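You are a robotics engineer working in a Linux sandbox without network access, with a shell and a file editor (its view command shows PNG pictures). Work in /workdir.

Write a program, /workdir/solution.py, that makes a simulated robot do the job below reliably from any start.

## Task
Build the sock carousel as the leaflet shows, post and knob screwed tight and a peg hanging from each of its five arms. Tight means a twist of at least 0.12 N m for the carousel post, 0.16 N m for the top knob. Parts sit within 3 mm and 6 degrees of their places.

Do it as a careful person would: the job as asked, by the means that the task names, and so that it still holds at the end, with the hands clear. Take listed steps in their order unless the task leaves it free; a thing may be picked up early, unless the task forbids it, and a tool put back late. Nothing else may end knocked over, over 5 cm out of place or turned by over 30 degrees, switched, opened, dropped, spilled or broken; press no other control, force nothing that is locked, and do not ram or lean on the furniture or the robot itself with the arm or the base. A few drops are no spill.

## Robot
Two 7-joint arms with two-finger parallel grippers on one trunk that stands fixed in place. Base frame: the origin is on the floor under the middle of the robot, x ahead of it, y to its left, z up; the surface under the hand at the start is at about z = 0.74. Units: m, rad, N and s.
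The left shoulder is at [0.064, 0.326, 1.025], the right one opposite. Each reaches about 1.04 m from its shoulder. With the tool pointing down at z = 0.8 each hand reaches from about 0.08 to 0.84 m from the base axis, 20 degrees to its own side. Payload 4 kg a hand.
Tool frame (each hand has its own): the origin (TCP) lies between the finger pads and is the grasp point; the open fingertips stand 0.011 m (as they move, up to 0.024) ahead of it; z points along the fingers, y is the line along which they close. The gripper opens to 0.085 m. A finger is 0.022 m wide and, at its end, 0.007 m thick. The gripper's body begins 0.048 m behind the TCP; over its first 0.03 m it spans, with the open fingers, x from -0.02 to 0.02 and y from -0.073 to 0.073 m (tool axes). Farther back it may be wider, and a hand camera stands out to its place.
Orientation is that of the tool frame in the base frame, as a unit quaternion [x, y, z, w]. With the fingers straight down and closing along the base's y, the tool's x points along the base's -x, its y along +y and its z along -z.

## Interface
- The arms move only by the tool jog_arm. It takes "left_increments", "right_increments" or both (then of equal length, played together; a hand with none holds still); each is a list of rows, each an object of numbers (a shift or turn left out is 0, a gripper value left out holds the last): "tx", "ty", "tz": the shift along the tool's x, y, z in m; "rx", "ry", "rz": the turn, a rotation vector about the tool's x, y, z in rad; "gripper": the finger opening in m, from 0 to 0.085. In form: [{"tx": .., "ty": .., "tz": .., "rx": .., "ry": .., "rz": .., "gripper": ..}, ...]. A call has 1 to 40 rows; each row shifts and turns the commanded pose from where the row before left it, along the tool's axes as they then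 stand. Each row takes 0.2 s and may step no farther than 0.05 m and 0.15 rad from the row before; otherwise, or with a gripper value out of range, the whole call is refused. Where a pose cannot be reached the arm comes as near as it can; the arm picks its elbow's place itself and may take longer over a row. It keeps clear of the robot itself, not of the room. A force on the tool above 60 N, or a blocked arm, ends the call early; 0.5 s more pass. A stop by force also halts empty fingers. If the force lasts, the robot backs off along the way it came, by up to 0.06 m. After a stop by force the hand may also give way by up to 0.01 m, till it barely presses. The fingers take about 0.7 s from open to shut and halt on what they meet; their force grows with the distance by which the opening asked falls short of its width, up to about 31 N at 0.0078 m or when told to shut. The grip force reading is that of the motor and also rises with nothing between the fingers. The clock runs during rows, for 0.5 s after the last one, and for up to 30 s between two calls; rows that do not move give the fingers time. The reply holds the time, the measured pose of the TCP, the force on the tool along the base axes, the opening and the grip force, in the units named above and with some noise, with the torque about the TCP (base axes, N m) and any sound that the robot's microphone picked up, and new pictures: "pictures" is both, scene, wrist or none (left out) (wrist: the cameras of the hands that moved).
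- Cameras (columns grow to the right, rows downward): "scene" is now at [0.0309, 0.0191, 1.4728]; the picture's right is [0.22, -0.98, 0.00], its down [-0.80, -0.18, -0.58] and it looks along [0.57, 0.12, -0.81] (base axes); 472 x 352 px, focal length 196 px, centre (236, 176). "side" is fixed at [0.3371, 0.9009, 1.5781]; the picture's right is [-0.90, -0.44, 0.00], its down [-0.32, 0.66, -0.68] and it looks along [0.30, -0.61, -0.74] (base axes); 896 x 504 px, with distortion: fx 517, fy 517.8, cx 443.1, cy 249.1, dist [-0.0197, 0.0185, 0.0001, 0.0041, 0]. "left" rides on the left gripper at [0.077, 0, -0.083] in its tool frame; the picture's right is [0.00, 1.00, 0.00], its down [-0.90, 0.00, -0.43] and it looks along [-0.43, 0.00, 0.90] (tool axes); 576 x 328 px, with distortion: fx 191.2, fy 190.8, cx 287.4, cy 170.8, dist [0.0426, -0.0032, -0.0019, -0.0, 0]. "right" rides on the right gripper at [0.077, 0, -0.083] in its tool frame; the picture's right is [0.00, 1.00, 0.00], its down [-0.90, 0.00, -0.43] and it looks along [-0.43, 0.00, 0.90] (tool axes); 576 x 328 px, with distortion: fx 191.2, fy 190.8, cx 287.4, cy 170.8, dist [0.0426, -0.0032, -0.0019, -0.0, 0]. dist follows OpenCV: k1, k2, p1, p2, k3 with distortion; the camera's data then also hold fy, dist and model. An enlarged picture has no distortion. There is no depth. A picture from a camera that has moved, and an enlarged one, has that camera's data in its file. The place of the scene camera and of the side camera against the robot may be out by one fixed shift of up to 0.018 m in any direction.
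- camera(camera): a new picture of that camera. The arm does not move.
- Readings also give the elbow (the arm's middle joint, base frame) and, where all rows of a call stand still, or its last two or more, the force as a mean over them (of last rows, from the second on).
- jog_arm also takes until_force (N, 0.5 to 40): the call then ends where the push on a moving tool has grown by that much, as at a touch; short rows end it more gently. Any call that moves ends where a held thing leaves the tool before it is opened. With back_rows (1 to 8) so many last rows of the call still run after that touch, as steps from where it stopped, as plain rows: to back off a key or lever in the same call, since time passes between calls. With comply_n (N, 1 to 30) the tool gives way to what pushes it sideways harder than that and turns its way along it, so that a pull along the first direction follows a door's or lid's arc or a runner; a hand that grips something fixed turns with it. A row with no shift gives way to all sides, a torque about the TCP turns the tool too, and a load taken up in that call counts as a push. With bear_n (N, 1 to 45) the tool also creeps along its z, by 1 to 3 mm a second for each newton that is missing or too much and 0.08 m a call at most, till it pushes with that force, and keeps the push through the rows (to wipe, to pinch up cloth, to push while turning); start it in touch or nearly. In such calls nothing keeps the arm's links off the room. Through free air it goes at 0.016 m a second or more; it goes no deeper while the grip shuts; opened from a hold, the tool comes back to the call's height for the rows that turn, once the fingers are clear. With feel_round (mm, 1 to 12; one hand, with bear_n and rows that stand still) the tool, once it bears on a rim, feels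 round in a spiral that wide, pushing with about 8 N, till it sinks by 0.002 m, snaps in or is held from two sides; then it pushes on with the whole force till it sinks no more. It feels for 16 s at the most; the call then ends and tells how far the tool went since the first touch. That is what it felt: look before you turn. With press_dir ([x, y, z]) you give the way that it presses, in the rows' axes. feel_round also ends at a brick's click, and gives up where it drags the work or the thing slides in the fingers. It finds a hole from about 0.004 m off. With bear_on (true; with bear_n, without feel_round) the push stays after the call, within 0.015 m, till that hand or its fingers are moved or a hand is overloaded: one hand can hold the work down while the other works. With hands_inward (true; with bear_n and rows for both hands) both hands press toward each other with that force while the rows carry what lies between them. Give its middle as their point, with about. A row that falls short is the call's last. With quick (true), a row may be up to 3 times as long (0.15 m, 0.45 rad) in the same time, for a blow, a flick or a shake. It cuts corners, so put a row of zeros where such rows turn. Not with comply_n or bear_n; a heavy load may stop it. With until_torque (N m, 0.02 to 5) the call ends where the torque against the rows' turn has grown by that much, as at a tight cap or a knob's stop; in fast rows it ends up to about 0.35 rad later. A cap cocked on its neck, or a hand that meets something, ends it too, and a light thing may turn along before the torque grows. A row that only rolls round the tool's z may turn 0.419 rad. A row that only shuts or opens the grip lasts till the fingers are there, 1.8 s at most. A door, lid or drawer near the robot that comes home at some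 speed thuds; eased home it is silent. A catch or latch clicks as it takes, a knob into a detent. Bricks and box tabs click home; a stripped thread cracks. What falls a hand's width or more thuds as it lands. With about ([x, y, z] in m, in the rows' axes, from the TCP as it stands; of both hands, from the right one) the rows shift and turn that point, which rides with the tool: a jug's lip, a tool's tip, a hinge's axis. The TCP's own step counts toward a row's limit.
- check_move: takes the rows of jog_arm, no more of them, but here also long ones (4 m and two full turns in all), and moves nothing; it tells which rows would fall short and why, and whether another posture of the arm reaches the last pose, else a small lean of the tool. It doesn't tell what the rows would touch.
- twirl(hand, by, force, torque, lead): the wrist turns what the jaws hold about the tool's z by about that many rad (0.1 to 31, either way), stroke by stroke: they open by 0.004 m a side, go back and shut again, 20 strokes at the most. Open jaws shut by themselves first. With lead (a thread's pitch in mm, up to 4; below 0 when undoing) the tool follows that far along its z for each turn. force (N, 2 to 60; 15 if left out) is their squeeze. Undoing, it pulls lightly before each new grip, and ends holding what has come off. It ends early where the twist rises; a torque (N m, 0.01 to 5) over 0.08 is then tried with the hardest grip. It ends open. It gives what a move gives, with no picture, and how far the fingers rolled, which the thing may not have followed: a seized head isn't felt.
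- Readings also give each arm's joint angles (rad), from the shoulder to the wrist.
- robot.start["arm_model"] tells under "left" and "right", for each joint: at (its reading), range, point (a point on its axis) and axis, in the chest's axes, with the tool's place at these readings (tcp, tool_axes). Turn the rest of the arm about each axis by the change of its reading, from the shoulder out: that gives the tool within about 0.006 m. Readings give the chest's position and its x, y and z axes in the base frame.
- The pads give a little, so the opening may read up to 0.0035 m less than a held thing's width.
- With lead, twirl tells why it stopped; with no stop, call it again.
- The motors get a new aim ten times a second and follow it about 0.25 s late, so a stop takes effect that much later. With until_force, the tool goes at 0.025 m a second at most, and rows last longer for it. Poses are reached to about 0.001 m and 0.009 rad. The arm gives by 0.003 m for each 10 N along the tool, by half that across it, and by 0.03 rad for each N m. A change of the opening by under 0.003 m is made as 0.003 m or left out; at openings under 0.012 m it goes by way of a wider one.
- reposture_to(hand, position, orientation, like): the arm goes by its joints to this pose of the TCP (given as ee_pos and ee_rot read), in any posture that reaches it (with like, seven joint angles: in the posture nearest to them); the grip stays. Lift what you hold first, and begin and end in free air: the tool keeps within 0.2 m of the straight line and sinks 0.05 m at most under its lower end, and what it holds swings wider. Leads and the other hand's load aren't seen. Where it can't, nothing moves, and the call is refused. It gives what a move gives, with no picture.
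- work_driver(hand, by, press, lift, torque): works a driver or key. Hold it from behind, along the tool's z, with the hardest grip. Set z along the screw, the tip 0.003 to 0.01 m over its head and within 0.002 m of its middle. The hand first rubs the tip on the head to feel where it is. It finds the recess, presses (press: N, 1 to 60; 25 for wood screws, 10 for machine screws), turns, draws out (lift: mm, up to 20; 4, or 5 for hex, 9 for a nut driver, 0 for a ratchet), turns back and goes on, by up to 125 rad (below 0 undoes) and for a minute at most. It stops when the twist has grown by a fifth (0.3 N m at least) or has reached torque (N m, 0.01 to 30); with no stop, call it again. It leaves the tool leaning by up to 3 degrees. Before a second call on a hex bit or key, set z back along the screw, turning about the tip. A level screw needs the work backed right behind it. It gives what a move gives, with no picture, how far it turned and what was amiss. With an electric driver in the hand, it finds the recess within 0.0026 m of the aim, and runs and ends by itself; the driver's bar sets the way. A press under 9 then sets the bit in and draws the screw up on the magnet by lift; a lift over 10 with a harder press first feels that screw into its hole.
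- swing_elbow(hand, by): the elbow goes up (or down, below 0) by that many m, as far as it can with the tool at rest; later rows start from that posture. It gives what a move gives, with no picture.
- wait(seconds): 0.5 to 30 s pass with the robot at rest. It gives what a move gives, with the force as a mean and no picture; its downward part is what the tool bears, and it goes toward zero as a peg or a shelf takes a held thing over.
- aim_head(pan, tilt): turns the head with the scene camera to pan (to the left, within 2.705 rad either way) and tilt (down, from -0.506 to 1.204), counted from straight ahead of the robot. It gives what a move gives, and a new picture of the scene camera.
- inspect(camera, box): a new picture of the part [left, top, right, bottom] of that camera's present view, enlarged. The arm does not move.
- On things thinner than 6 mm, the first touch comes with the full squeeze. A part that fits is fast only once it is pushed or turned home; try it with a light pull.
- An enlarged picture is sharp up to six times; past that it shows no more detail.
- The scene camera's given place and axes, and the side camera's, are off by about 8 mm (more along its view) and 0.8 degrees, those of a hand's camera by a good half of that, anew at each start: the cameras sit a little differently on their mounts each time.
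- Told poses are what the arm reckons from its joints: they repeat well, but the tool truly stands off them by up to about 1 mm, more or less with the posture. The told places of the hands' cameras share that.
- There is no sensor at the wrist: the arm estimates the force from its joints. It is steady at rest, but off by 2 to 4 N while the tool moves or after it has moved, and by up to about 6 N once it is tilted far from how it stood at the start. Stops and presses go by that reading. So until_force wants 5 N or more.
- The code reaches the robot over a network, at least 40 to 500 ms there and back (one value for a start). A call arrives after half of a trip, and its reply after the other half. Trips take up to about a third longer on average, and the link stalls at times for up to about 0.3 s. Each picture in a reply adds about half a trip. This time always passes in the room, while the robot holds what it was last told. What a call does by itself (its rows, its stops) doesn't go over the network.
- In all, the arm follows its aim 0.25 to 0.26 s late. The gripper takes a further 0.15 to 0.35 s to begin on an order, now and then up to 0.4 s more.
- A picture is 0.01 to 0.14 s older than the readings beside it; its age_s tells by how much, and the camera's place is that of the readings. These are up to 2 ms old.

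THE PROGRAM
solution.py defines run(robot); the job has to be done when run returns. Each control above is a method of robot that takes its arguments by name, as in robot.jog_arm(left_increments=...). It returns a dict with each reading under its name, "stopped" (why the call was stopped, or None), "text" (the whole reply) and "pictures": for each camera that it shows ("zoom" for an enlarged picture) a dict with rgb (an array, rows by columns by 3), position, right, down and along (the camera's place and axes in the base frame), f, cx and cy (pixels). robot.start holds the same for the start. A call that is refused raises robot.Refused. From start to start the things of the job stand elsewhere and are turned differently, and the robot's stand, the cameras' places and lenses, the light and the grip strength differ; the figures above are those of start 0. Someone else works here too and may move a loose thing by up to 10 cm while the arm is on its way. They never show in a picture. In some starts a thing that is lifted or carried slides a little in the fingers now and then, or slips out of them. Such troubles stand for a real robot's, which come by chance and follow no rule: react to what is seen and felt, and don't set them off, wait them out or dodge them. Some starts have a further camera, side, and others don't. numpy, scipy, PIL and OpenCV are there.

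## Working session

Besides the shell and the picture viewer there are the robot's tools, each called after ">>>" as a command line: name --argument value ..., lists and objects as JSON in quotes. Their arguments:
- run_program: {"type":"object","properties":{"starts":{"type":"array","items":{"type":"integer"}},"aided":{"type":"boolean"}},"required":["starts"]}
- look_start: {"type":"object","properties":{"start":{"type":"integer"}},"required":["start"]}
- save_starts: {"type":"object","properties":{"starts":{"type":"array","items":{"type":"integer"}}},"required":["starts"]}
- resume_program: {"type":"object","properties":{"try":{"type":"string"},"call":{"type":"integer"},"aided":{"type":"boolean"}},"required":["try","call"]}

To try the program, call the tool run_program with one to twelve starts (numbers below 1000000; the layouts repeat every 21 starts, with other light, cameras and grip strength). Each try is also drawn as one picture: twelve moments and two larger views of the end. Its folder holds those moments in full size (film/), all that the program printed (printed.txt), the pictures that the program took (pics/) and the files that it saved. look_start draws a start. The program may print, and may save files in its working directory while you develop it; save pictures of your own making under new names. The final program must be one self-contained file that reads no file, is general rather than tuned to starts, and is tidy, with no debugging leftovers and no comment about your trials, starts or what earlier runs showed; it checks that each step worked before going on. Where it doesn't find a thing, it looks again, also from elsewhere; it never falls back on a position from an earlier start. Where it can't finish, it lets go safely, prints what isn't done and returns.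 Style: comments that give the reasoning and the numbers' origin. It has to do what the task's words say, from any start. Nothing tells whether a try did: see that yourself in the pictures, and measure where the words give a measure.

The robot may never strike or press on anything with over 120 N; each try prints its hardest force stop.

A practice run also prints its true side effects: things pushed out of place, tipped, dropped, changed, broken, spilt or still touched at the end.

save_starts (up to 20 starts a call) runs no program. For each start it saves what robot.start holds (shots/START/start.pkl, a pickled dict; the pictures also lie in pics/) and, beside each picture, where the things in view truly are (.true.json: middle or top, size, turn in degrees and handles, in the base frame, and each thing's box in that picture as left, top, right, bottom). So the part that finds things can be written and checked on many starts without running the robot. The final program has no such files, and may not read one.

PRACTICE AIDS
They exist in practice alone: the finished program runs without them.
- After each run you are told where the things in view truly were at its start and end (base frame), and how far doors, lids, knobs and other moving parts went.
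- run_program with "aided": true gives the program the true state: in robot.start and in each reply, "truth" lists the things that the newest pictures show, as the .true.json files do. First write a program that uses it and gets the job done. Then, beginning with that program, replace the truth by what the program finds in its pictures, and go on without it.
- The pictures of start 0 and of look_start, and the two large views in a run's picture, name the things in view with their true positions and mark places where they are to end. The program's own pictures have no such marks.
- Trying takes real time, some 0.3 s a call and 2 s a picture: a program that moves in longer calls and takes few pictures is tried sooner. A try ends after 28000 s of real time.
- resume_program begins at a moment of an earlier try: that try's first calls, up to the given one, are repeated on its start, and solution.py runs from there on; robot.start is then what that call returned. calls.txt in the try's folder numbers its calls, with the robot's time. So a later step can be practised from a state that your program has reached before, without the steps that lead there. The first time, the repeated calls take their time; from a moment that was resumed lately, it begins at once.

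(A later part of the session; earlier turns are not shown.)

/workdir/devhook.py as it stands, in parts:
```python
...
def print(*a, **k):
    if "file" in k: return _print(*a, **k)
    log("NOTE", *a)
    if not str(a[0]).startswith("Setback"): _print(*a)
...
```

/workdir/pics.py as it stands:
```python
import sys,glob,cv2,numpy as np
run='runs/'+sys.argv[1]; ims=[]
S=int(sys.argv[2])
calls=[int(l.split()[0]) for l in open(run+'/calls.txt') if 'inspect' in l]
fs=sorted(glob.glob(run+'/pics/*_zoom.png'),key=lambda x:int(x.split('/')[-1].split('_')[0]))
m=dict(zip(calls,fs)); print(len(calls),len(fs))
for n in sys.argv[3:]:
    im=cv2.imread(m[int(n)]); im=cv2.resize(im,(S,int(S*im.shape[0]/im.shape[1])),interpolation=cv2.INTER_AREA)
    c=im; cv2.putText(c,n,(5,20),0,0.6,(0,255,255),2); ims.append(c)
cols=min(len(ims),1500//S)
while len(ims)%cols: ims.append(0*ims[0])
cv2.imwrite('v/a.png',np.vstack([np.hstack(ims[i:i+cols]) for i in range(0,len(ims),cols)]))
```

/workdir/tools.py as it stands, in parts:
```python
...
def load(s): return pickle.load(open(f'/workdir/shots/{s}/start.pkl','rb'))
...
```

View /workdir/v/a.png

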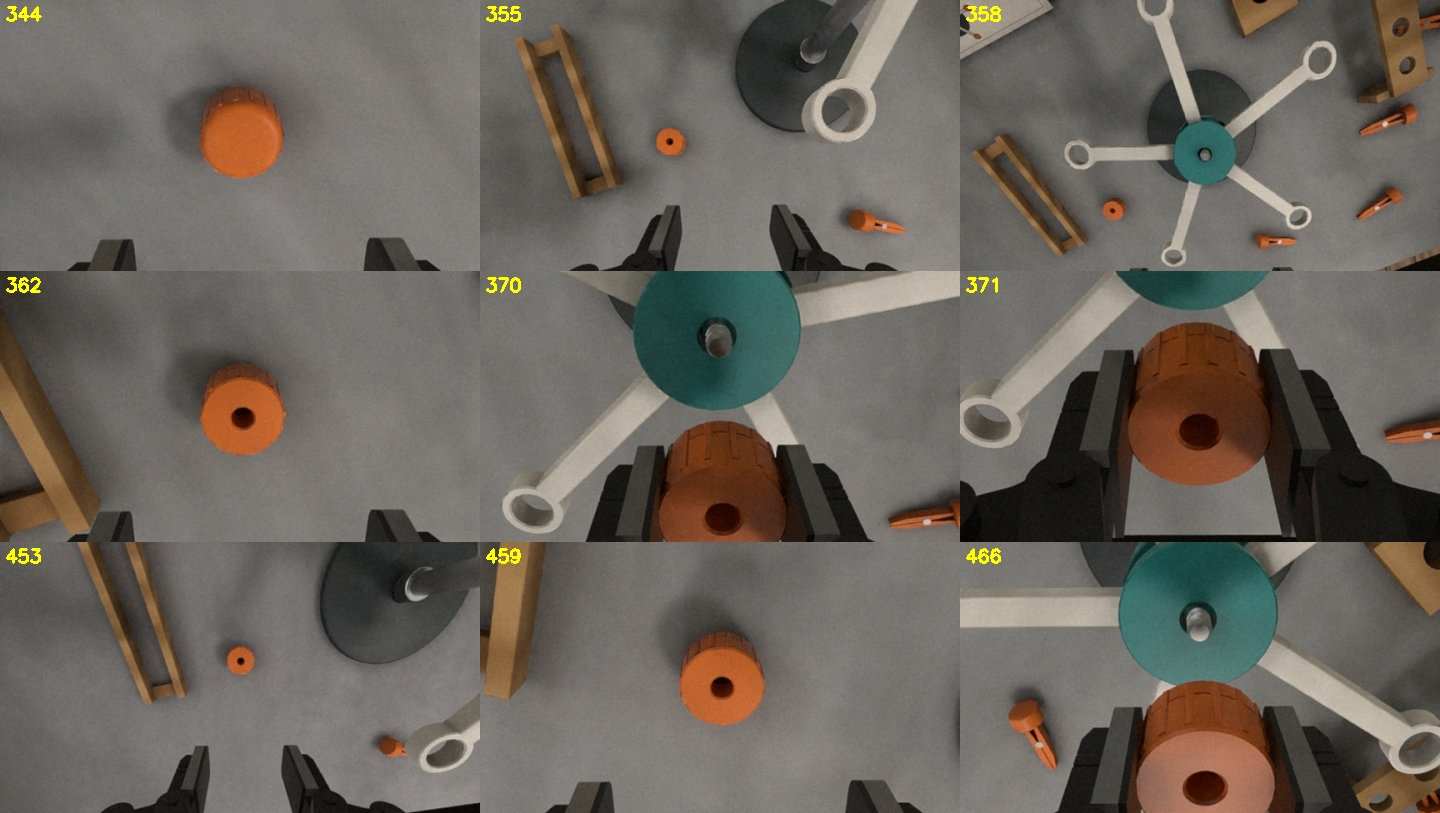

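```bash
cd /workdir && grep -h "SEEN" runs/02[0-5]*/log.txt | awk '{n=$(NF); name=$0; sub(/.*SEEN /,"",name); sub(/ \[.*/,"",name); t=int((n+15)/30)*30; c[name" tilt "t]++} END{for(k in c) print k, c[k]}' | sort; grep -H "SEEN" runs/02[0-5]*/log.txt | grep -E "disc|knob|hub" | awk '$NF>120' | cut -c1-150 | head -30; sed -n 1,95p src/20_parts.py; sed -n 112,135p src/20_parts.py; cat stress.py
```

```text
arm rest tilt 0 3
carousel arm tilt 0 89
carousel arm tilt 150 3
carousel arm tilt 180 27
carousel arm tilt 30 7
carousel arm tilt 90 18
carousel hub tilt 0 5
carousel hub tilt 30 1
carousel hub tilt 60 1
carousel hub tilt 90 1
carousel post tilt 90 20
hanging peg tilt 150 1
hanging peg tilt 180 2
hanging peg tilt 60 2
hanging peg tilt 90 99
holder block tilt 0 32
iron foot tilt 0 8
locking disc tilt 0 16
top knob tilt 0 42

# ---------------------------------------------------------------- the things
# Sizes are in mm, measured on enlarged pictures and between the jaws. Every part has its z upward
# as it sits in the finished carousel, and its origin in the face that it sits on.

TABLE = 0.74
FIFTH = 2 * np.pi / 5
SOCKET_RADIUS, EYE_RADIUS = 18 * MM, 96.5 * MM  # hub axis to tenon, and tenon to the middle of the eye

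Rest = namedtuple("Rest", "pose period turns")
Pinch = namedtuple("Pinch", "point across width cost")
# Pinches that cost this much are no good for mounting a part. They fetch what lies close to a fixture, or
# crosswise far out, where the tool has to lean outward to reach.
MAKESHIFT = 4.0


class Kind:
    """A sort of thing: its shape, its colour, the ways it can lie, and where it can be pinched."""

    def __init__(self, name, shape, colour, rests, pinches=()):
        self.name, self.shape, self.colour, self.pinches = name, shape, colour, pinches
        self.nose = shape.hull[:, 2].min() * UP  # the end that goes in first
        self.rests = {}
        for rest, R, period, turns, lift in rests:
            # Put its middle over the origin and its lowest point on whatever it lies on.
            p = -R @ shape.middle
            p[2] = lift * MM - (shape.hull @ R[2]).min()
            self.rests[rest] = Rest(Pose(p, R), period, turns)

    def stops(self, most_turns):
        """The rests on which it can be laid down on the bare table."""
        return [name for name, rest in self.rests.items()
                if rest.turns <= most_turns and name not in ("on rails", "in the rack")]

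    def headings(self, rest):
        """The headings to try in a search: steps that move its ends by about 7 mm."""
        return np.arange(0, self.rests[rest].period + 1e-6, min(7 * MM / self.shape.radius, 0.2))


def rest(name, R=np.eye(3), period=360, turns=0, lift=0):
    """period: the turn in degrees after which it looks the same again (0 if round).
    turns: how many quarter turns, each a move of its own, may be needed before it can be mounted."""
    return name, R, np.radians(period), turns, lift


def pinches_across(point, direction, width, cost=0.0):
    return [Pinch(np.array(point) * MM, sign * direction, width * MM, cost) for sign in (1, -1)]


def pinches_round(z, width, cost=0.0, angles=range(0, 180, 15)):
    """A round thing can be pinched across any diameter."""
    return [p for a in np.radians(angles) for p in pinches_across((0, 0, z), about_z(a)[:, 1], width, cost)]


def ring(z, radius, x=0.0):
    return circle_marks(np.array([x, 0, z]) * MM, radius * MM)


def polygon_marks(corners):
    return [line_marks(a, b) for a, b in zip(corners, np.roll(corners, 1, axis=0))]


def tipped(degrees):
    return about_y(np.radians(degrees))


OVER = about_x(np.pi)
SOCKETS = [np.array([[10.7, -4.2, 25], [25.3, -4.2, 25], [25.3, 4.2, 25], [10.7, 4.2, 25]]) * MM
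           @ about_z(k * FIFTH).T for k in range(5)]
PEG_TAPER = [np.array([[-6.1, y, -40.5], [-3, y, -56], [3, y, -56], [6.1, y, -40.5]]) * MM for y in (-4, 4)]

FOOT = Kind("foot", Shape(
    [Round(0, 9.6, 79.7), Round(9.6, 22, 79.7, 28, blunt=True), Round(22, 28.5, 14),
     Round(28.5, 41, 4), Round(41, 42, 4, 3)], grain=8 * MM),
    "dark", [rest("upright", period=0)], pinches_round(35, 8))

POST = Kind("post", Shape(
    [Round(0, 0.8, 13.2, 14), Round(0.8, 15.5, 14), Round(15.5, 16.3, 14, 13.2), Round(16.3, 109, 10),
     Round(109, 125, 15), Round(125, 169.5, 4.5), Round(169.5, 182.9, 3.85), Round(182.9, 184, 3.85, 2.85)]),
    "metal", [rest("on end", period=0), rest("lying", tipped(89.5), turns=1)],
    # Its weight is centred 75 mm up the shaft; the collar is for turning it.
    [p for z in (75, 62, 88, 48) for p in pinches_round(z, 20, abs(z - 75) / 30, [0])] + pinches_round(120, 30, 3)
    + pinches_round(75, 20, 1, (-24, -12, 12, 24)))
HIGHLIGHT = Round(2, 170, 2)  # the bright streak along the post

HUB = Kind("hub", Shape(
    [Round(0, 24.3, 29), Round(24.3, 25, 29, 28.3)],
    marks=[ring(25, 5.5), ring(0, 5.5)] + [m for corners in SOCKETS for m in polygon_marks(corners)],
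    holes=[(corners, UP) for corners in SOCKETS] + [(ring(25, 5)[0], UP), (ring(0, 5)[0], -UP)]),
    "teal", [rest("upright", period=72), rest("lying", tipped(90), turns=1), rest("upside down", OVER, 0, 2)],
    pinches_round(16, 58) + pinches_round(10, 58, 0.7))

ARM = Kind("arm", Shape(
    [Block((-6.6, 86), (-6, 6), (0, 12)), Round(0, 12, 13.25, x=96.5, bore=8.9),
     Block((-6.6, 6.6), (-3.75, 3.75), (-18, 0))]),
KNOB = Kind("knob", Shape(
    [Round(0, 24, 15.8, fillet=4)], marks=[ring(0, 4.7)], holes=[(ring(0, 4.5)[0], -UP)]),
    "orange", [rest("upright", period=0), rest("lying", tipped(90), turns=1), rest("upside down", OVER, 0, 2)],
    pinches_round(16, 32) + pinches_round(10, 32, 0.7))

PEG = Kind("peg", Shape(
    [Round(0, 12.5, 12.8), Block((-6.1, 6.1), (-4, 4), (-40.5, 0)), Block((-3, 3), (-4, 4), (-56, -40.5))],
    marks=[m for corners in PEG_TAPER for m in polygon_marks(corners)[1:]]),
    "orange", [rest("lying", tipped(80) @ about_z(np.pi / 2)), rest("on edge", tipped(80)),
               rest("upside down", OVER, 0, 1), rest("in the rack", period=0, lift=6)],
    pinches_round(7, 25.6) + [p for z in (-18, -30) for axis, width in zip(np.eye(3), (12.2, 8))
                              for p in pinches_across((0, 0, z), axis, width, MAKESHIFT)])
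# From end to end as it lies, level with the tip of its tail.
PEG.pinches += [p for lie in ("lying", "on edge") for back in [PEG.rests[lie].pose.inv()]
                for p in pinches_across(back([0.8 * MM, 0, 7 * MM]) / MM, back.R[:, 0], 69.5, MAKESHIFT)]

ORDER = [POST, HUB] + [ARM] * 5 + [DISC, KNOB] + [PEG] * 5  # as on the leaflet

PEG_HEAD = Kind("peg's head", Shape(PEG.shape.solids[:1]), "orange", [])

# The space that the finished carousel takes up, however its hub is turned.
FINISHED = Kind("carousel", Shape([Round(0, 225, 30), Round(134, 203, 130)], grain=10 * MM), None, [])

RACK_HOLES = [np.array([42 * k, 0, 62]) * MM for k in range(-2, 3)]
# development only: lets go of carried parts now and then, to practise the recovery
RNG = np.random.default_rng(int(time.time() * 1e3) % 2**31); DOOM = {}; DROPS = [0]
def let_go(hand):
    log("FORCED DROP", hand.load.kind.name, hand.held.middle * 1e3); DROPS[0] += 1; DOOM.clear()
    hand.robot.jog_arm(**{hand.name + "_increments": [{"gripper": min(hand.opening + 0.012, 0.085)}]})
    hand.robot.wait(seconds=1)
    hand.read(hand.robot.jog_arm(**{hand.name + "_increments": [{"gripper": 0.0}]}))
_pick2 = Handler.pick
def pick2(self, move):
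    DOOM.clear(); _pick2(self, move)
    if RNG.random() < CHANCE and self.setbacks < 2:
        DOOM["left"] = RNG.choice([0, 0, 1, 1, 1, 2])
        if not DOOM["left"]: let_go(move.hand)
Handler.pick = pick2
_go = Hand.go
def go(self, pose, joints, splits=2):
    if self.load and DOOM and splits == 2:
        DOOM["left"] -= 1
        if DOOM["left"] <= 0:
            q = self.joints + RNG.uniform(0.1, 0.9) * (joints - self.joints); DOOM.clear()
            _go(self, self.chain.forward(q)[0], q); let_go(self)
    return _go(self, pose, joints, splits)
Hand.go = go
CHANCE = 0.3
TROUBLES = []
_tinit2 = Trouble.__init__
def tinit2(self, *a):
    _tinit2(self, *a); TROUBLES.append(a[0])
    if a[0].startswith("no loose") or a[0].startswith("no ") and TROUBLES[-3:] == [a[0]] * 3:
        checkpoint("stuck"); raise RuntimeError("stuck: " + a[0])
Trouble.__init__ = tinit2
_empty = Handler.empty
def empty2(self, hand):
    checkpoint("lost"); _empty(self, hand)
    log("FOUND", [(t.kind.name, t.rest, (t.middle * 1e3).round().tolist(), round(t.score, 2)) for t in self.world.loose if t.kind in self.world.tumbled])
Handler.empty = empty2
```

```bash
cd /workdir && grep -n -E "wait|twirl" runs/026_start110/calls.txt | cut -d: -f2 | tr '\n' ';'; echo; awk '$1>505 && $1<590' runs/026_start110/calls.txt | awk '{printf "%s:%s ", $1,substr($4,1,4)} END{print ""}'; cat mk.py; ls; python3 - <<'E'
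import json,glob
f=glob.glob('/workdir/shots/*/pics/*scene.true.json')[0]
d=json.load(open(f)); d=d if isinstance(d,list) else d.get('things',d)
for t in d:
    if 'disc' in t['name'] or 'knob' in t['name']: print(t)
E
```

```text
103 307.3 s wait;235 1243.0 s wait;297 1582.4 s twirl;299 1652.7 s twirl;301 1667.4 s twirl;381 1860.0 s wait;445 2022.0 s wait;506 2230.4 s wait;549 2362.3 s twirl;551 2425.3 s twirl;553 2488.0 s twirl;555 2501.7 s twirl;
506:wait 507:repo 508:insp 509:repo 510:insp 511:jog_ 512:repo 513:repo 514:insp 515:repo 516:repo 517:jog_ 518:jog_ 519:jog_ 520:repo 521:repo 522:repo 523:insp 524:insp 525:jog_ 526:repo 527:jog_ 528:jog_ 529:jog_ 530:repo 531:insp 532:jog_ 533:repo 534:repo 535:insp 536:repo 537:jog_ 538:jog_ 539:jog_ 540:repo 541:repo 542:insp 543:insp 544:jog_ 545:repo 546:jog_ 547:jog_ 548:repo 549:twir 550:repo 551:twir 552:repo 553:twir 554:repo 555:twir 556:jog_ 557:repo 558:insp 559:repo 560:jog_ 561:repo 562:insp 563:repo 564:jog_ 565:jog_ 566:jog_ 567:repo 568:repo 569:repo 570:insp 571:insp 572:jog_ 573:repo 574:jog_ 575:jog_ 576:jog_ 577:repo 578:insp 579:repo 580:jog_ 581:repo 582:repo 583:insp 584:repo 585:jog_ 586:jog_ 587:jog_ 588:repo 589:repo 
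import sys,glob,base64
src=''.join(open(f).read() for f in sorted(glob.glob('/workdir/src/*.py')))
if len(sys.argv)>1:
    src+=open('/workdir/devhook.py').read()
    for f in sys.argv[1:]:
        if f.endswith('.pkl'): src+='RESUME = %r\n'%base64.b64encode(open(f,'rb').read())
        elif f!='-': src+=open(f).read()
open('/workdir/solution.py','w').write(src)
compile(src,'s','exec')
brief.sh
dev.py
devhook.py
ed.py
ex
mk.py
pics
pics.py
runs
shots
show.py
solution.py
src
src_023
src_024
src_026
start0
stress.py
tools.py
v
{'name': 'locking disc', 'centre': [0.7, -0.315, 0.745], 'size': [0.054, 0.051, 0.01], 'yaw': -115.0, 'tilt': 0, 'foot_top_z': [0.74, 0.75], 'box': [322, 126, 336, 137]}
{'name': 'top knob', 'centre': [0.635, 0.257, 0.752], 'size': [0.032, 0.032, 0.024], 'yaw': 7.0, 'tilt': 0, 'foot_top_z': [0.74, 0.764], 'box': [181, 128, 190, 138]}
```

```bash
cd /workdir && grep inspect runs/026_start110/calls.txt | awk '$1>485 && $1<510 {printf "%s ",$1}'; python3 pics.py 026_start110 720 $(grep inspect runs/026_start110/calls.txt | awk '$1>490 && $1<506 {print $1}' | tail -1) 514 524 531
```

```text
488 489 496 500 508 157 157
```

View /workdir/v/a.png

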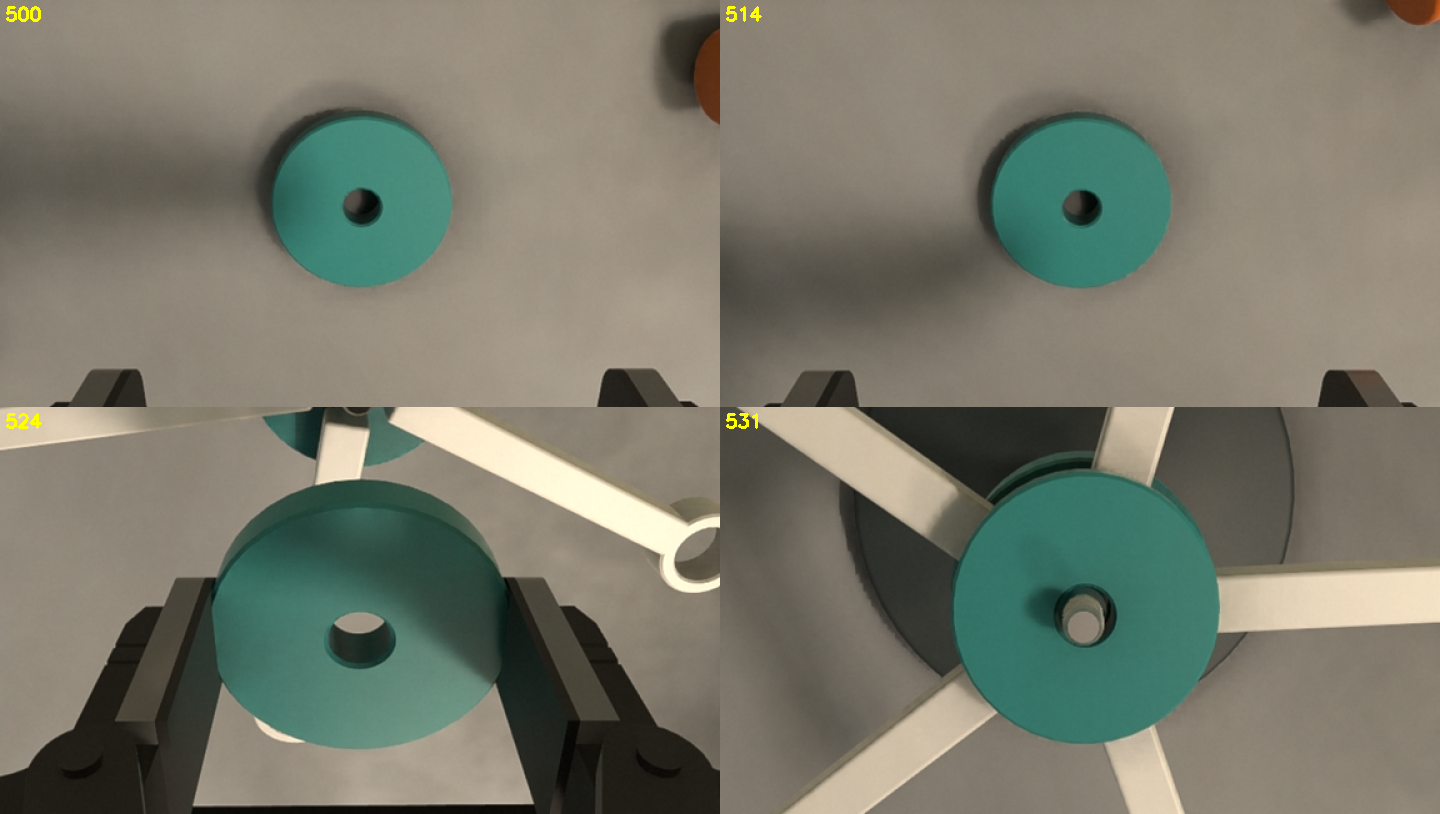

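>>> run_program --starts '[100,110,30,31,32,33]' --aided true

```text
start 100: the program ran to its end; ended at 1678 s after 595 calls; force stops 0; side effects: none; picture: runs/027_start100/film.png
truly, at the start (base frame, m): iron foot middle [0.6, 0.061, 0.761], turned -85.0 degrees; carousel hub middle [0.424, 0.221, 0.752], turned 38.0 degrees; carousel arm middle [0.645, 0.454, 0.747], turned -24.0 degrees; hanging peg middle [0.46, 0.099, 0.749], turned -29.0 degrees; carousel arm middle [0.556, 0.19, 0.747], turned -15.0 degrees; hanging peg middle [0.407, -0.295, 0.749], turned 149.0 degrees; carousel arm middle [0.644, 0.32, 0.759], turned 95.0 degrees; hanging peg middle [0.755, 0.011, 0.749], turned 46.0 degrees; carousel arm middle [0.685, 0.323, 0.759], turned 95.0 degrees; hanging peg middle [0.411, -0.128, 0.749], turned -168.0 degrees; carousel arm middle [0.45, 0.341, 0.747], turned -164.0 degrees; hanging peg middle [0.727, 0.171, 0.749], turned 124.0 degrees; locking disc middle [0.555, -0.089, 0.745], turned 50.0 degrees; carousel post middle [0.833, -0.234, 0.755], turned -103.0 degrees; top knob middle [0.872, 0.102, 0.752], turned -63.0 degrees; peg rack middle [0.65, -0.205, 0.771], turned -90.0 degrees
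truly, at the end (base frame, m): iron foot middle [0.6, 0.061, 0.761], turned -85.0 degrees; carousel hub middle [0.6, 0.062, 0.906], turned -88.0 degrees; carousel arm middle [0.668, 0.042, 0.915], turned -16.0 degrees; hanging peg middle [0.604, -0.054, 0.908], turned 152.0 degrees; carousel arm middle [0.603, -0.008, 0.915], turned -88.0 degrees; hanging peg middle [0.71, 0.029, 0.909], turned 12.0 degrees; carousel arm middle [0.557, 0.117, 0.915], turned 128.0 degrees; hanging peg middle [0.53, 0.153, 0.909], turned -24.0 degrees; carousel arm middle [0.534, 0.039, 0.915], turned -161.0 degrees; hanging peg middle [0.49, 0.025, 0.908], turned 77.0 degrees; carousel arm middle [0.638, 0.12, 0.915], turned 57.0 degrees; hanging peg middle [0.663, 0.159, 0.908], turned 55.0 degrees; locking disc middle [0.6, 0.061, 0.935], turned -70.0 degrees; carousel post middle [0.6, 0.061, 0.86], turned 66.0 degrees; top knob middle [0.6, 0.061, 0.952], turned -6.0 degrees; arm rest middle [0.645, 0.308, 0.751], turned -85.0 degrees
The carousel is built.

start 110: the program ran to its end; ended at 1472 s after 474 calls; force stops 0; side effects: none; picture: runs/027_start110/film.png
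truly, at the start (base frame, m): iron foot middle [0.62, 0.006, 0.761], turned -177.0 degrees; carousel hub middle [0.586, 0.164, 0.752], turned -52.0 degrees; carousel arm middle [0.561, 0.37, 0.759], turned 67.0 degrees; hanging peg middle [0.472, -0.27, 0.749], turned -146.0 degrees; carousel arm middle [0.598, 0.354, 0.759], turned 67.0 degrees; hanging peg middle [0.809, -0.182, 0.749], turned 46.0 degrees; carousel arm middle [0.479, 0.053, 0.747], turned -111.0 degrees; hanging peg middle [0.369, -0.133, 0.749], turned 156.0 degrees; carousel arm middle [0.355, 0.208, 0.747], turned -109.0 degrees; hanging peg middle [0.587, -0.347, 0.749], turned 23.0 degrees; carousel arm middle [0.789, 0.087, 0.747], turned -128.0 degrees; hanging peg middle [0.831, -0.327, 0.749], turned -94.0 degrees; locking disc middle [0.478, -0.095, 0.745], turned -13.0 degrees; carousel post middle [0.595, -0.162, 0.755], turned -55.0 degrees; top knob middle [0.67, 0.224, 0.752], turned 14.0 degrees; arm rest middle [0.631, 0.327, 0.751], turned -113.0 degrees
truly, at the end (base frame, m): iron foot middle [0.62, 0.006, 0.761], turned -177.0 degrees; carousel hub middle [0.619, 0.006, 0.906], turned -76.0 degrees; carousel arm middle [0.647, 0.069, 0.915], turned 66.0 degrees; hanging peg middle [0.733, -0.004, 0.909], turned 115.0 degrees; carousel arm middle [0.689, 0.001, 0.915], turned -4.0 degrees; hanging peg middle [0.648, -0.106, 0.908], turned 14.0 degrees; carousel arm middle [0.566, 0.052, 0.915], turned 139.0 degrees; hanging peg middle [0.532, 0.082, 0.909], turned 139.0 degrees; carousel arm middle [0.562, -0.034, 0.915], turned -145.0 degrees; hanging peg middle [0.523, -0.061, 0.908], turned -177.0 degrees; carousel arm middle [0.636, -0.062, 0.915], turned -76.0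 degrees; hanging peg middle [0.666, 0.109, 0.908], turned -180.0 degrees; locking disc middle [0.62, 0.006, 0.935], turned 154.0 degrees; carousel post middle [0.62, 0.006, 0.86], turned -119.0 degrees; top knob middle [0.62, 0.006, 0.952], turned 4.0 degrees; arm rest middle [0.631, 0.327, 0.751], turned -113.0 degrees
The carousel is built.

start 30: the program ran to its end; ended at 1392 s after 419 calls; force stops 0; side effects: none; picture: runs/027_start30/film.png
truly, at the start (base frame, m): iron foot middle [0.586, 0.165, 0.761], turned 170.0 degrees; carousel hub middle [0.365, 0.273, 0.752], turned -60.0 degrees; carousel arm middle [0.773, 0.388, 0.747], turned 97.0 degrees; hanging peg middle [0.446, -0.277, 0.749], turned -41.0 degrees; carousel arm middle [0.615, 0.435, 0.747], turned 6.0 degrees; hanging peg middle [0.462, -0.153, 0.749], turned -126.0 degrees; carousel arm middle [0.746, 0.064, 0.747], turned 91.0 degrees; hanging peg middle [0.854, -0.015, 0.749], turned 128.0 degrees; carousel arm middle [0.671, 0.336, 0.759], turned 94.0 degrees; hanging peg middle [0.482, -0.071, 0.749], turned -103.0 degrees; carousel arm middle [0.712, 0.339, 0.759], turned 94.0 degrees; hanging peg middle [0.798, -0.126, 0.749], turned 109.0 degrees; locking disc middle [0.422, 0.05, 0.745], turned 85.0 degrees; carousel post middle [0.705, -0.302, 0.755], turned 34.0 degrees; top knob middle [0.771, 0.25, 0.752], turned -155.0 degrees; peg rack middle [0.65, -0.205, 0.771], turned -90.0 degrees
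truly, at the end (base frame, m): iron foot middle [0.586, 0.165, 0.761], turned 170.0 degrees; carousel hub middle [0.585, 0.164, 0.906], turned 162.0 degrees; carousel arm middle [0.652, 0.183, 0.915], turned 15.0 degrees; hanging peg middle [0.475, 0.198, 0.909], turned -168.0 degrees; carousel arm middle [0.625, 0.106, 0.915], turned -56.0 degrees; hanging peg middle [0.649, 0.068, 0.909], turned 122.0 degrees; carousel arm middle [0.584, 0.234, 0.915], turned 91.0 degrees; hanging peg middle [0.583, 0.277, 0.908], turned 161.0 degrees; carousel arm middle [0.518, 0.184, 0.915], turned 164.0 degrees; hanging peg middle [0.516, 0.07, 0.908], turned 116.0 degrees; carousel arm middle [0.544, 0.108, 0.915], turned -126.0 degrees; hanging peg middle [0.695, 0.195, 0.908], turned 105.0 degrees; locking disc middle [0.586, 0.165, 0.935], turned -173.0 degrees; carousel post middle [0.586, 0.165, 0.86], turned -119.0 degrees; top knob middle [0.586, 0.165, 0.952], turned 158.0 degrees; arm rest middle [0.631, 0.321, 0.751], turned -86.0 degrees
The carousel is built.

start 31: the program ran to its end; ended at 1520 s after 523 calls; force stops 0; side effects: none; picture: runs/027_start31/film.png
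truly, at the start (base frame, m): iron foot middle [0.66, 0.01, 0.761], turned -90.0 degrees; carousel hub middle [0.636, 0.175, 0.752], turned 97.0 degrees; carousel arm middle [0.598, 0.324, 0.759], turned 98.0 degrees; hanging peg middle [0.508, -0.169, 0.749], turned 175.0 degrees; carousel arm middle [0.376, 0.126, 0.747], turned 21.0 degrees; hanging peg middle [0.514, -0.015, 0.749], turned -153.0 degrees; carousel arm middle [0.679, 0.336, 0.759], turned 98.0 degrees; hanging peg middle [0.805, -0.037, 0.749], turned 87.0 degrees; carousel arm middle [0.498, 0.109, 0.747], turned -90.0 degrees; hanging peg middle [0.582, -0.141, 0.749], turned -18.0 degrees; carousel arm middle [0.766, 0.202, 0.747], turned 137.0 degrees; hanging peg middle [0.762, -0.322, 0.749], turned 67.0 degrees; locking disc middle [0.884, 0.08, 0.745], turned 146.0 degrees; carousel post middle [0.642, -0.099, 0.755], turned -36.0 degrees; top knob middle [0.675, -0.172, 0.752], turned 93.0 degrees; peg rack middle [0.7, -0.255, 0.771], turned -90.0 degrees
truly, at the end (base frame, m): iron foot middle [0.637, 0.02, 0.761], turned -91.0 degrees; carousel hub middle [0.637, 0.02, 0.906], turned 73.0 degrees; carousel arm middle [0.58, -0.022, 0.915], turned -143.0 degrees; hanging peg middle [0.673, -0.091, 0.908], turned 142.0 degrees; carousel arm middle [0.657, 0.087, 0.915], turned 73.0 degrees; hanging peg middle [0.752, 0.022, 0.908], turned 120.0 degrees; carousel arm middle [0.658, -0.047, 0.915], turned -72.0 degrees; hanging peg middle [0.542, 0.085, 0.909], turned -3.0 degrees; carousel arm middle [0.707, 0.021, 0.915], turned 1.0 degrees; hanging peg middle [0.544, -0.05, 0.908], turned -172.0 degrees; carousel arm middle [0.579, 0.06, 0.915], turned 145.0 degrees; hanging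 peg middle [0.668, 0.13, 0.908], turned 74.0 degrees; locking disc middle [0.637, 0.021, 0.935], turned 29.0 degrees; carousel post middle [0.637, 0.02, 0.86], turned 82.0 degrees; top knob middle [0.637, 0.02, 0.952], turned -105.0 degrees
The carousel is built.

start 32: the program ran to its end; ended at 1327 s after 433 calls; force stops 0; side effects: none; picture: runs/027_start32/film.png
truly, at the start (base frame, m): iron foot middle [0.558, 0.146, 0.761], turned -87.0 degrees; carousel hub middle [0.398, 0.469, 0.752], turned -65.0 degrees; carousel arm middle [0.72, 0.151, 0.747], turned -81.0 degrees; hanging peg middle [0.516, -0.105, 0.78], turned -90.0 degrees; carousel arm middle [0.519, 0.402, 0.759], turned 85.0 degrees; hanging peg middle [0.398, -0.167, 0.749], turned 58.0 degrees; carousel arm middle [0.383, 0.102, 0.747], turned -102.0 degrees; hanging peg middle [0.6, -0.105, 0.78], turned -90.0 degrees; carousel arm middle [0.6, 0.395, 0.759], turned 85.0 degrees; hanging peg middle [0.408, -0.005, 0.749], turned -104.0 degrees; carousel arm middle [0.641, 0.391, 0.759], turned 85.0 degrees; hanging peg middle [0.542, -0.17, 0.749], turned 73.0 degrees; locking disc middle [0.559, -0.022, 0.745], turned -101.0 degrees; carousel post middle [0.793, -0.029, 0.755], turned 36.0 degrees; top knob middle [0.821, 0.145, 0.752], turned 62.0 degrees; peg rack middle [0.6, -0.105, 0.771], turned -90.0 degrees
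truly, at the end (base frame, m): iron foot middle [0.558, 0.146, 0.761], turned -87.0 degrees; carousel hub middle [0.558, 0.146, 0.906], turned -161.0 degrees; carousel arm middle [0.56, 0.076, 0.915], turned -89.0 degrees; hanging peg middle [0.449, 0.109, 0.909], turned 17.0 degrees; carousel arm middle [0.598, 0.204, 0.915], turned 55.0 degrees; hanging peg middle [0.669, 0.113, 0.909], turned -166.0 degrees; carousel arm middle [0.492, 0.123, 0.915], turned -161.0 degrees; hanging peg middle [0.56, 0.032, 0.908], turned -89.0 degrees; carousel arm middle [0.516, 0.202, 0.915], turned 127.0 degrees; hanging peg middle [0.489, 0.237, 0.908], turned -171.0 degrees; carousel arm middle [0.625, 0.126, 0.915], turned -17.0 degrees; hanging peg middle [0.625, 0.241, 0.908], turned 113.0 degrees; locking disc middle [0.559, 0.147, 0.935], turned -164.0 degrees; carousel post middle [0.558, 0.146, 0.86], turned -70.0 degrees; top knob middle [0.558, 0.146, 0.952], turned -150.0 degrees; arm rest middle [0.558, 0.386, 0.751], turned -95.0 degrees
The carousel is built.

start 33: the program ran to its end; ended at 1540 s after 506 calls; force stops 0; side effects: none; picture: runs/027_start33/film.png
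truly, at the start (base frame, m): iron foot middle [0.562, 0.068, 0.761], turned -94.0 degrees; carousel hub middle [0.385, 0.035, 0.752], turned 167.0 degrees; carousel arm middle [0.28, 0.261, 0.747], turned 136.0 degrees; hanging peg middle [0.78, -0.084, 0.749], turned 68.0 degrees; carousel arm middle [0.623, 0.39, 0.759], turned 64.0 degrees; hanging peg middle [0.333, -0.18, 0.749], turned 153.0 degrees; carousel arm middle [0.433, 0.274, 0.747], turned 124.0 degrees; hanging peg middle [0.54, -0.087, 0.749], turned 22.0 degrees; carousel arm middle [0.697, 0.354, 0.759], turned 64.0 degrees; hanging peg middle [0.624, -0.29, 0.749], turned 160.0 degrees; carousel arm middle [0.753, 0.035, 0.747], turned -90.0 degrees; hanging peg middle [0.551, -0.342, 0.749], turned -131.0 degrees; locking disc middle [0.39, -0.07, 0.745], turned 132.0 degrees; carousel post middle [0.785, -0.216, 0.755], turned -142.0 degrees; top knob middle [0.709, 0.247, 0.752], turned 163.0 degrees; peg rack middle [0.6, -0.205, 0.771], turned -90.0 degrees
truly, at the end (base frame, m): iron foot middle [0.562, 0.068, 0.761], turned -94.0 degrees; carousel hub middle [0.562, 0.067, 0.906], turned 54.0 degrees; carousel arm middle [0.629, 0.045, 0.915], turned -19.0 degrees; hanging peg middle [0.493, 0.158, 0.908], turned -172.0 degrees; carousel arm middle [0.52, 0.123, 0.915], turned 127.0 degrees; hanging peg middle [0.63, 0.159, 0.908], turned 117.0 degrees; carousel arm middle [0.604, 0.123, 0.915], turned 53.0 degrees; hanging peg middle [0.452, 0.033, 0.909], turned -163.0 degrees; carousel arm middle [0.496, 0.047, 0.915], turned -164.0 degrees; hanging peg middle [0.672, 0.029, 0.908], turned 163.0 degrees; carousel arm middle [0.565, -0.002, 0.915], turned -87.0 degrees; hanging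 peg middle [0.568, -0.05, 0.908], turned -173.0 degrees; locking disc middle [0.563, 0.068, 0.935], turned -151.0 degrees; carousel post middle [0.562, 0.068, 0.86], turned -45.0 degrees; top knob middle [0.562, 0.068, 0.952], turned 111.0 degrees; arm rest middle [0.655, 0.361, 0.751], turned -116.0 degrees
The carousel is built.
```

```bash
cd /workdir; for s in 100 110 30 31 32 33; do echo "== $s"; grep -E "FLIP|FOUND|truth \[|TROUBLE|PICK (left|right) (hub|knob|disc|post)" runs/027_start$s/log.txt | sed -E "s/'//g; s/ +/ /g; s/grasp \[[^]]*\]//" | cut -c1-170; done
```

```text
== 100
[ 210.6 #76] PICK left disc(upright 0.82) at [554.64 -89.72 745.6 ]  tilt 0/0 open 75 way 1 -> upright [ 499.99 -100. 740. ] cost 0.24
[ 281.9 #105] TROUBLE no post can be taken as it lies
[ 358.0 #130] TROUBLE no post can be taken as it lies
[ 379.6 #135] PICK right post(lying 0.95) at [ 858.59 -238.78 754.24]  tilt 16/16 open 42 way 1 -> lying [ 692. -340. 754.05] cost 2.76
[ 420.9 #151] PICK right post(lying 0.88) at [ 600.45 -340.05 754.53]  tilt 29/60 open 42 way 1 -> on end [ 500. -359.98 740. ] cost 1.28
[ 461.0 #168] PICK right post(on end 0.95) at [ 499.48 -357.59 832.46]  tilt 0/0 open 52 way 1 -> seat [598.54 61.78 768.5 ] cost 3.27
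[ 638.6 #188] FLIP hub 90
[ 647.6 #192] PICK right hub(upright 0.81) at [423.13 220.86 751.55]  tilt 40/50 open 80 way 1 -> over [450.83 226.25 769. ] cost 1.13
[ 689.8 #207] FOUND [(hub, lying, [440.0, 219.0, 769.0], np.float64(0.76))]
[ 689.8 #207] truth [(carousel hub, [0.44, 0.22, 0.769], -150.0, 90)]
[ 699.3 #210] PICK right hub(lying 0.75) at [439.12 219.74 767.96]  tilt 40/50 open 80 way 1 -> seat [599.83 61.98 893.5 ] cost 1.05
[ 815.3 #291] TROUBLE the hub does not go into its seat
[ 865.8 #307] PICK left hub(lying 0.82) at [439.73 220.87 768.64]  tilt 43/50 open 80 way 1 -> seat [599.02 61.87 893.5 ] cost 1.15
[1096.5 #423] FLIP disc 118
[1103.5 #426] FOUND [(disc, upright, [500.0, -101.0, 745.0], np.float64(0.92))]
[1103.5 #426] truth [(locking disc, [0.5, -0.101, 0.745], 48.0, 0)]
[1108.2 #429] PICK left disc(upright 0.85) at [ 500.33 -100.87 745.75]  tilt 1/0 open 75 way 1 -> seat [599.79 62.19 930.5 ] cost 0.23
[1146.9 #445] FLIP knob 148
[1154.5 #448] FOUND [(knob, upright, [873.0, 103.0, 752.0], np.float64(0.9))]
[1154.5 #448] truth [(top knob, [0.872, 0.102, 0.752], -63.0, 0)]
[1160.7 #451] PICK left knob(upright 0.86) at [872.03 102.18 751.94]  tilt 31/30 open 54 way 1 -> upright [360.01 40.01 740. ] cost 0.55
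[1192.5 #467] PICK left knob(upright 0.86) at [359.83 39.51 752.12]  tilt 0/0 open 54 way 1 -> seat [598.98 61.22 940.5 ] cost 0.04
== 110
[ 222.3 #78] PICK right post(lying 0.90) at [ 595.71 -162.12 754.2 ]  tilt 39/50 open 42 way 3 -> on end [460.01 179.99 740. ] cost 1.13
[ 267.4 #94] PICK left post(on end 0.95) at [461.27 179.62 831.43]  tilt 0/0 open 52 way 1 -> seat [620.96 6.38 768.5 ] cost 3.29
[ 449.8 #117] FLIP hub 132
[ 458.1 #120] FOUND [(hub, upright, [587.0, 165.0, 752.0], np.float64(0.89))]
[ 458.1 #120] truth [(carousel hub, [0.586, 0.164, 0.752], -52.0, 0)]
[ 465.5 #123] PICK left hub(upright 0.80) at [586.19 164.43 752.49]  tilt 0/0 open 80 way 1 -> seat [620.97 7.06 893.5 ] cost 0.05
[ 538.8 #158] TROUBLE the arm has given way in the fingers
[ 788.4 #265] TROUBLE the arm has given way in the fingers
[ 855.6 #294] FLIP disc 118
[ 864.2 #298] FOUND [(disc, upright, [479.0, -95.0, 745.0], np.float64(0.92))]
[ 864.2 #298] truth [(locking disc, [0.478, -0.095, 0.745], -13.0, 0)]
[ 872.8 #302] PICK left disc(upright 0.86) at [479.18 -94.77 745.8 ]  tilt 11/10 open 75 way 1 -> seat [620.06 6.19 930.5 ] cost 0.57
[ 913.8 #318] FLIP knob 148
[ 921.2 #321] FOUND [(knob, upright, [671.0, 225.0, 752.0], np.float64(0.92))]
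[ 921.2 #321] truth [(top knob, [0.67, 0.224, 0.752], 14.0, 0)]
[ 925.5 #324] PICK left knob(upright 0.85) at [670.7 224.19 752.25]  tilt 1/0 open 54 way 1 -> seat [620.94 6.53 940.5 ] cost 0.11
[1390.7 #442] TROUBLE the peg has slipped
== 30
[ 190.5 #63] PICK left knob(upright 0.91) at [770.6 248.49 751.61]  tilt 10/10 open 54 way 1 -> upright [600. -59.98 740. ] cost 0.09
[ 229.6 #78] PICK right post(lying 0.96) at [ 705.11 -301.26 754.4 ]  tilt 20/70 open 42 way 1 -> on end [360.01 -60.01 740. ] cost 1.41
[ 279.4 #94] PICK left post(on end 0.95) at [359.6 -61.06 831.91]  tilt 0/0 open 52 way 1 -> seat [585.04 164.08 768.5 ] cost 3.25
[ 454.2 #114] FLIP hub 132
[ 463.0 #117] FOUND [(hub, upright, [364.0, 273.0, 752.0], np.float64(0.87))]
[ 463.0 #117] truth [(carousel hub, [0.365, 0.273, 0.752], -60.0, 0)]
[ 470.4 #120] PICK left hub(upright 0.80) at [364.06 272.66 751.58]  tilt 10/10 open 80 way 1 -> seat [584.91 164.16 893.5 ] cost 0.11
[ 729.6 #236] FLIP disc 118
[ 738.3 #239] FOUND [(disc, upright, [421.0, 49.0, 745.0], np.float64(0.9))]
[ 738.3 #239] truth [(locking disc, [0.422, 0.05, 0.745], 85.0, 0)]
[ 743.3 #242] PICK left disc(upright 0.81) at [420.6 49.33 745.42]  tilt 1/0 open 75 way 1 -> seat [584.66 163.35 930.5 ] cost 0.24
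[ 779.7 #257] FLIP knob 148
[ 787.0 #260] FOUND [(knob, upright, [600.0, -60.0, 752.0], np.float64(0.89))]
[ 787.0 #260] truth [(top knob, [0.601, -0.06, 0.752], 115.0, 0)]
[ 792.7 #263] PICK left knob(upright 0.90) at [599.54 -60.75 751.81]  tilt 1/0 open 54 way 1 -> seat [585.15 163.93 940.5 ] cost 0.04
== 31
[ 254.1 #102] TROUBLE the foot is not yet within reach
[ 268.8 #108] PICK left disc(upright 0.81) at [883.16 80.33 745.57]  tilt 30/30 open 75 way 1 -> upright [400. 40.01 740. ] cost 1.48
[ 287.3 #116] TROUBLE the disc has slipped
[ 341.6 #139] PICK right post(lying 0.95) at [642.5 -99.1 754.94]  tilt 39/50 open 42 way 1 -> on end [ 480. -299.98 740. ] cost 1.08
[ 364.7 #146] TROUBLE the post has slipped
[ 458.9 #167] PICK right post(lying 0.95) at [ 466.47 -385.15 753.43]  tilt 10/80 open 42 way 1 -> on end [ 359.99 -279.99 740. ] cost 2.45
[ 500.0 #184] PICK right post(on end 0.95) at [ 359.92 -278.34 832.04]  tilt 0/0 open 52 way 1 -> seat [637.25 19.98 768.5 ] cost 3.44
[ 660.8 #204] FLIP hub 132
[ 666.9 #207] FOUND [(hub, upright, [636.0, 175.0, 752.0], np.float64(0.91))]
[ 666.9 #207] truth [(carousel hub, [0.636, 0.175, 0.752], 97.0, 0)]
[ 680.7 #212] PICK left hub(upright 0.84) at [635.45 174.93 752.34]  tilt 0/0 open 80 way 1 -> seat [637.09 19.79 893.5 ] cost 0.06
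[ 909.4 #322] FLIP disc 118
[ 917.0 #325] FOUND [(disc, upright, [399.0, 38.0, 746.0], np.float64(0.93))]
[ 917.0 #325] truth [(locking disc, [0.399, 0.038, 0.745], 15.0, 0)]
[ 921.6 #328] PICK left disc(upright 0.87) at [399.35 37.99 746.24]  tilt 1/0 open 75 way 1 -> seat [636.71 19.35 930.5 ] cost 0.27
[ 945.7 #343] FLIP knob 148
[ 958.4 #347] FOUND [(knob, upright, [675.0, -172.0, 752.0], np.float64(0.91))]
[ 958.4 #347] truth [(top knob, [0.675, -0.172, 0.752], 93.0, 0)]
[ 970.2 #351] PICK right knob(upright 0.88) at [ 675.37 -171.7 752.14]  tilt 0/0 open 54 way 1 -> upright [400.01 59.99 740. ] cost 0.19
[1008.6 #369] PICK left knob(upright 0.86) at [400.88 61.32 752.39]  tilt 0/0 open 54 way 1 -> seat [635.7 21.04 940.5 ] cost 0.20
[1381.8 #459] TROUBLE the peg has slipped
== 32
[ 221.5 #77] PICK right disc(upright 0.83) at [558.67 -21.24 745.25]  tilt 0/0 open 75 way 1 -> upright [ 520. -279.99 740. ] cost 0.26
[ 255.9 #94] PICK right post(lying 0.96) at [794.12 -28.55 754.28]  tilt 30/60 open 42 way 1 -> on end [500. -20.02 740. ] cost 1.22
[ 340.0 #114] PICK left post(lying 0.53) at [518.91 41.79 754.61]  tilt 39/50 open 42 way 1 -> on end [499.99 -20.01 740. ] cost 1.13
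[ 380.5 #130] PICK left post(on end 0.95) at [500.55 -19.59 831.44]  tilt 0/0 open 52 way 1 -> seat [559.56 147.96 768.5 ] cost 3.25
[ 547.6 #150] FLIP hub 132
[ 556.1 #153] FOUND [(hub, upright, [398.0, 470.0, 752.0], np.float64(0.79))]
[ 556.1 #153] truth [(carousel hub, [0.398, 0.469, 0.752], -65.0, 0)]
[ 560.7 #156] PICK left hub(upright 0.81) at [397.54 469.78 751.86]  tilt 0/0 open 80 way 1 -> seat [559.25 147.28 893.5 ] cost 0.16
[ 769.4 #261] FLIP disc 118
[ 780.9 #265] FOUND [(disc, upright, [520.0, -278.0, 745.0], np.float64(0.91))]
[ 780.9 #265] truth [(locking disc, [0.52, -0.279, 0.745], 179.0, 0)]
[ 788.7 #268] PICK right disc(upright 0.82) at [ 519.87 -278.66 745.83]  tilt 10/10 open 75 way 1 -> seat [558.67 146.33 930.5 ] cost 0.64
[ 814.4 #283] FLIP knob 148
[ 827.6 #287] FOUND [(knob, upright, [822.0, 146.0, 752.0], np.float64(0.93))]
[ 827.6 #287] truth [(top knob, [0.821, 0.145, 0.752], 62.0, 0)]
[ 837.5 #290] PICK left knob(upright 0.91) at [821.06 145.86 752.37]  tilt 20/20 open 54 way 1 -> upright [500. -20.02 740. ] cost 0.32
[ 880.2 #308] PICK left knob(upright 0.91) at [500.04 -20.55 752.27]  tilt 0/0 open 54 way 1 -> seat [558.51 146.56 940.5 ] cost 0.04
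== 33
[ 178.4 #62] PICK right post(lying 0.91) at [ 783.78 -216.89 754.25]  tilt 11/10 open 42 way 1 -> lying [280.33 94. 754.05] cost 1.69
[ 246.3 #78] PICK left post(lying 0.96) at [358.67 144.54 754.27]  tilt 39/50 open 42 way 1 -> on end [359.99 139.99 740. ] cost 1.13
[ 301.8 #95] PICK right post(on end 0.95) at [359.72 138.3 831.97]  tilt 0/0 open 52 way 1 -> seat [562.17 68.6 768.5 ] cost 3.25
[ 464.2 #115] FLIP hub 90
[ 477.2 #119] PICK left hub(upright 0.83) at [385.88 36.24 751.54]  tilt 30/60 open 80 way 1 -> over [349.17 33.75 769. ] cost 1.18
[ 515.5 #136] FOUND [(hub, lying, [360.0, 42.0, 769.0], np.float64(0.85))]
[ 515.5 #136] truth [(carousel hub, [0.359, 0.041, 0.769], 120.0, 90)]
[ 541.1 #143] PICK left hub(lying 0.68) at [359.49 41.31 768.2 ]  tilt 50/40 open 80 way 1 -> seat [561.63 68.08 893.5 ] cost 1.04
[ 801.5 #271] TROUBLE the fingers did not get round the arm
[ 957.0 #336] FLIP disc 118
[ 965.7 #339] FOUND [(disc, upright, [390.0, -69.0, 745.0], np.float64(0.91))]
[ 965.7 #339] truth [(locking disc, [0.39, -0.07, 0.745], 132.0, 0)]
[ 980.0 #344] PICK left disc(upright 0.80) at [391.17 -69.14 745.28]  tilt 0/0 open 75 way 1 -> seat [562.03 67.17 930.5 ] cost 0.25
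[1011.2 #359] FLIP knob 148
[1017.9 #362] FOUND [(knob, upright, [710.0, 249.0, 752.0], np.float64(0.88))]
[1017.9 #362] truth [(top knob, [0.709, 0.247, 0.752], 163.0, 0)]
[1023.1 #365] PICK left knob(upright 0.86) at [709.86 248.28 752.84]  tilt 1/0 open 54 way 1 -> seat [563.01 68.38 940.5 ] cost 0.04
```

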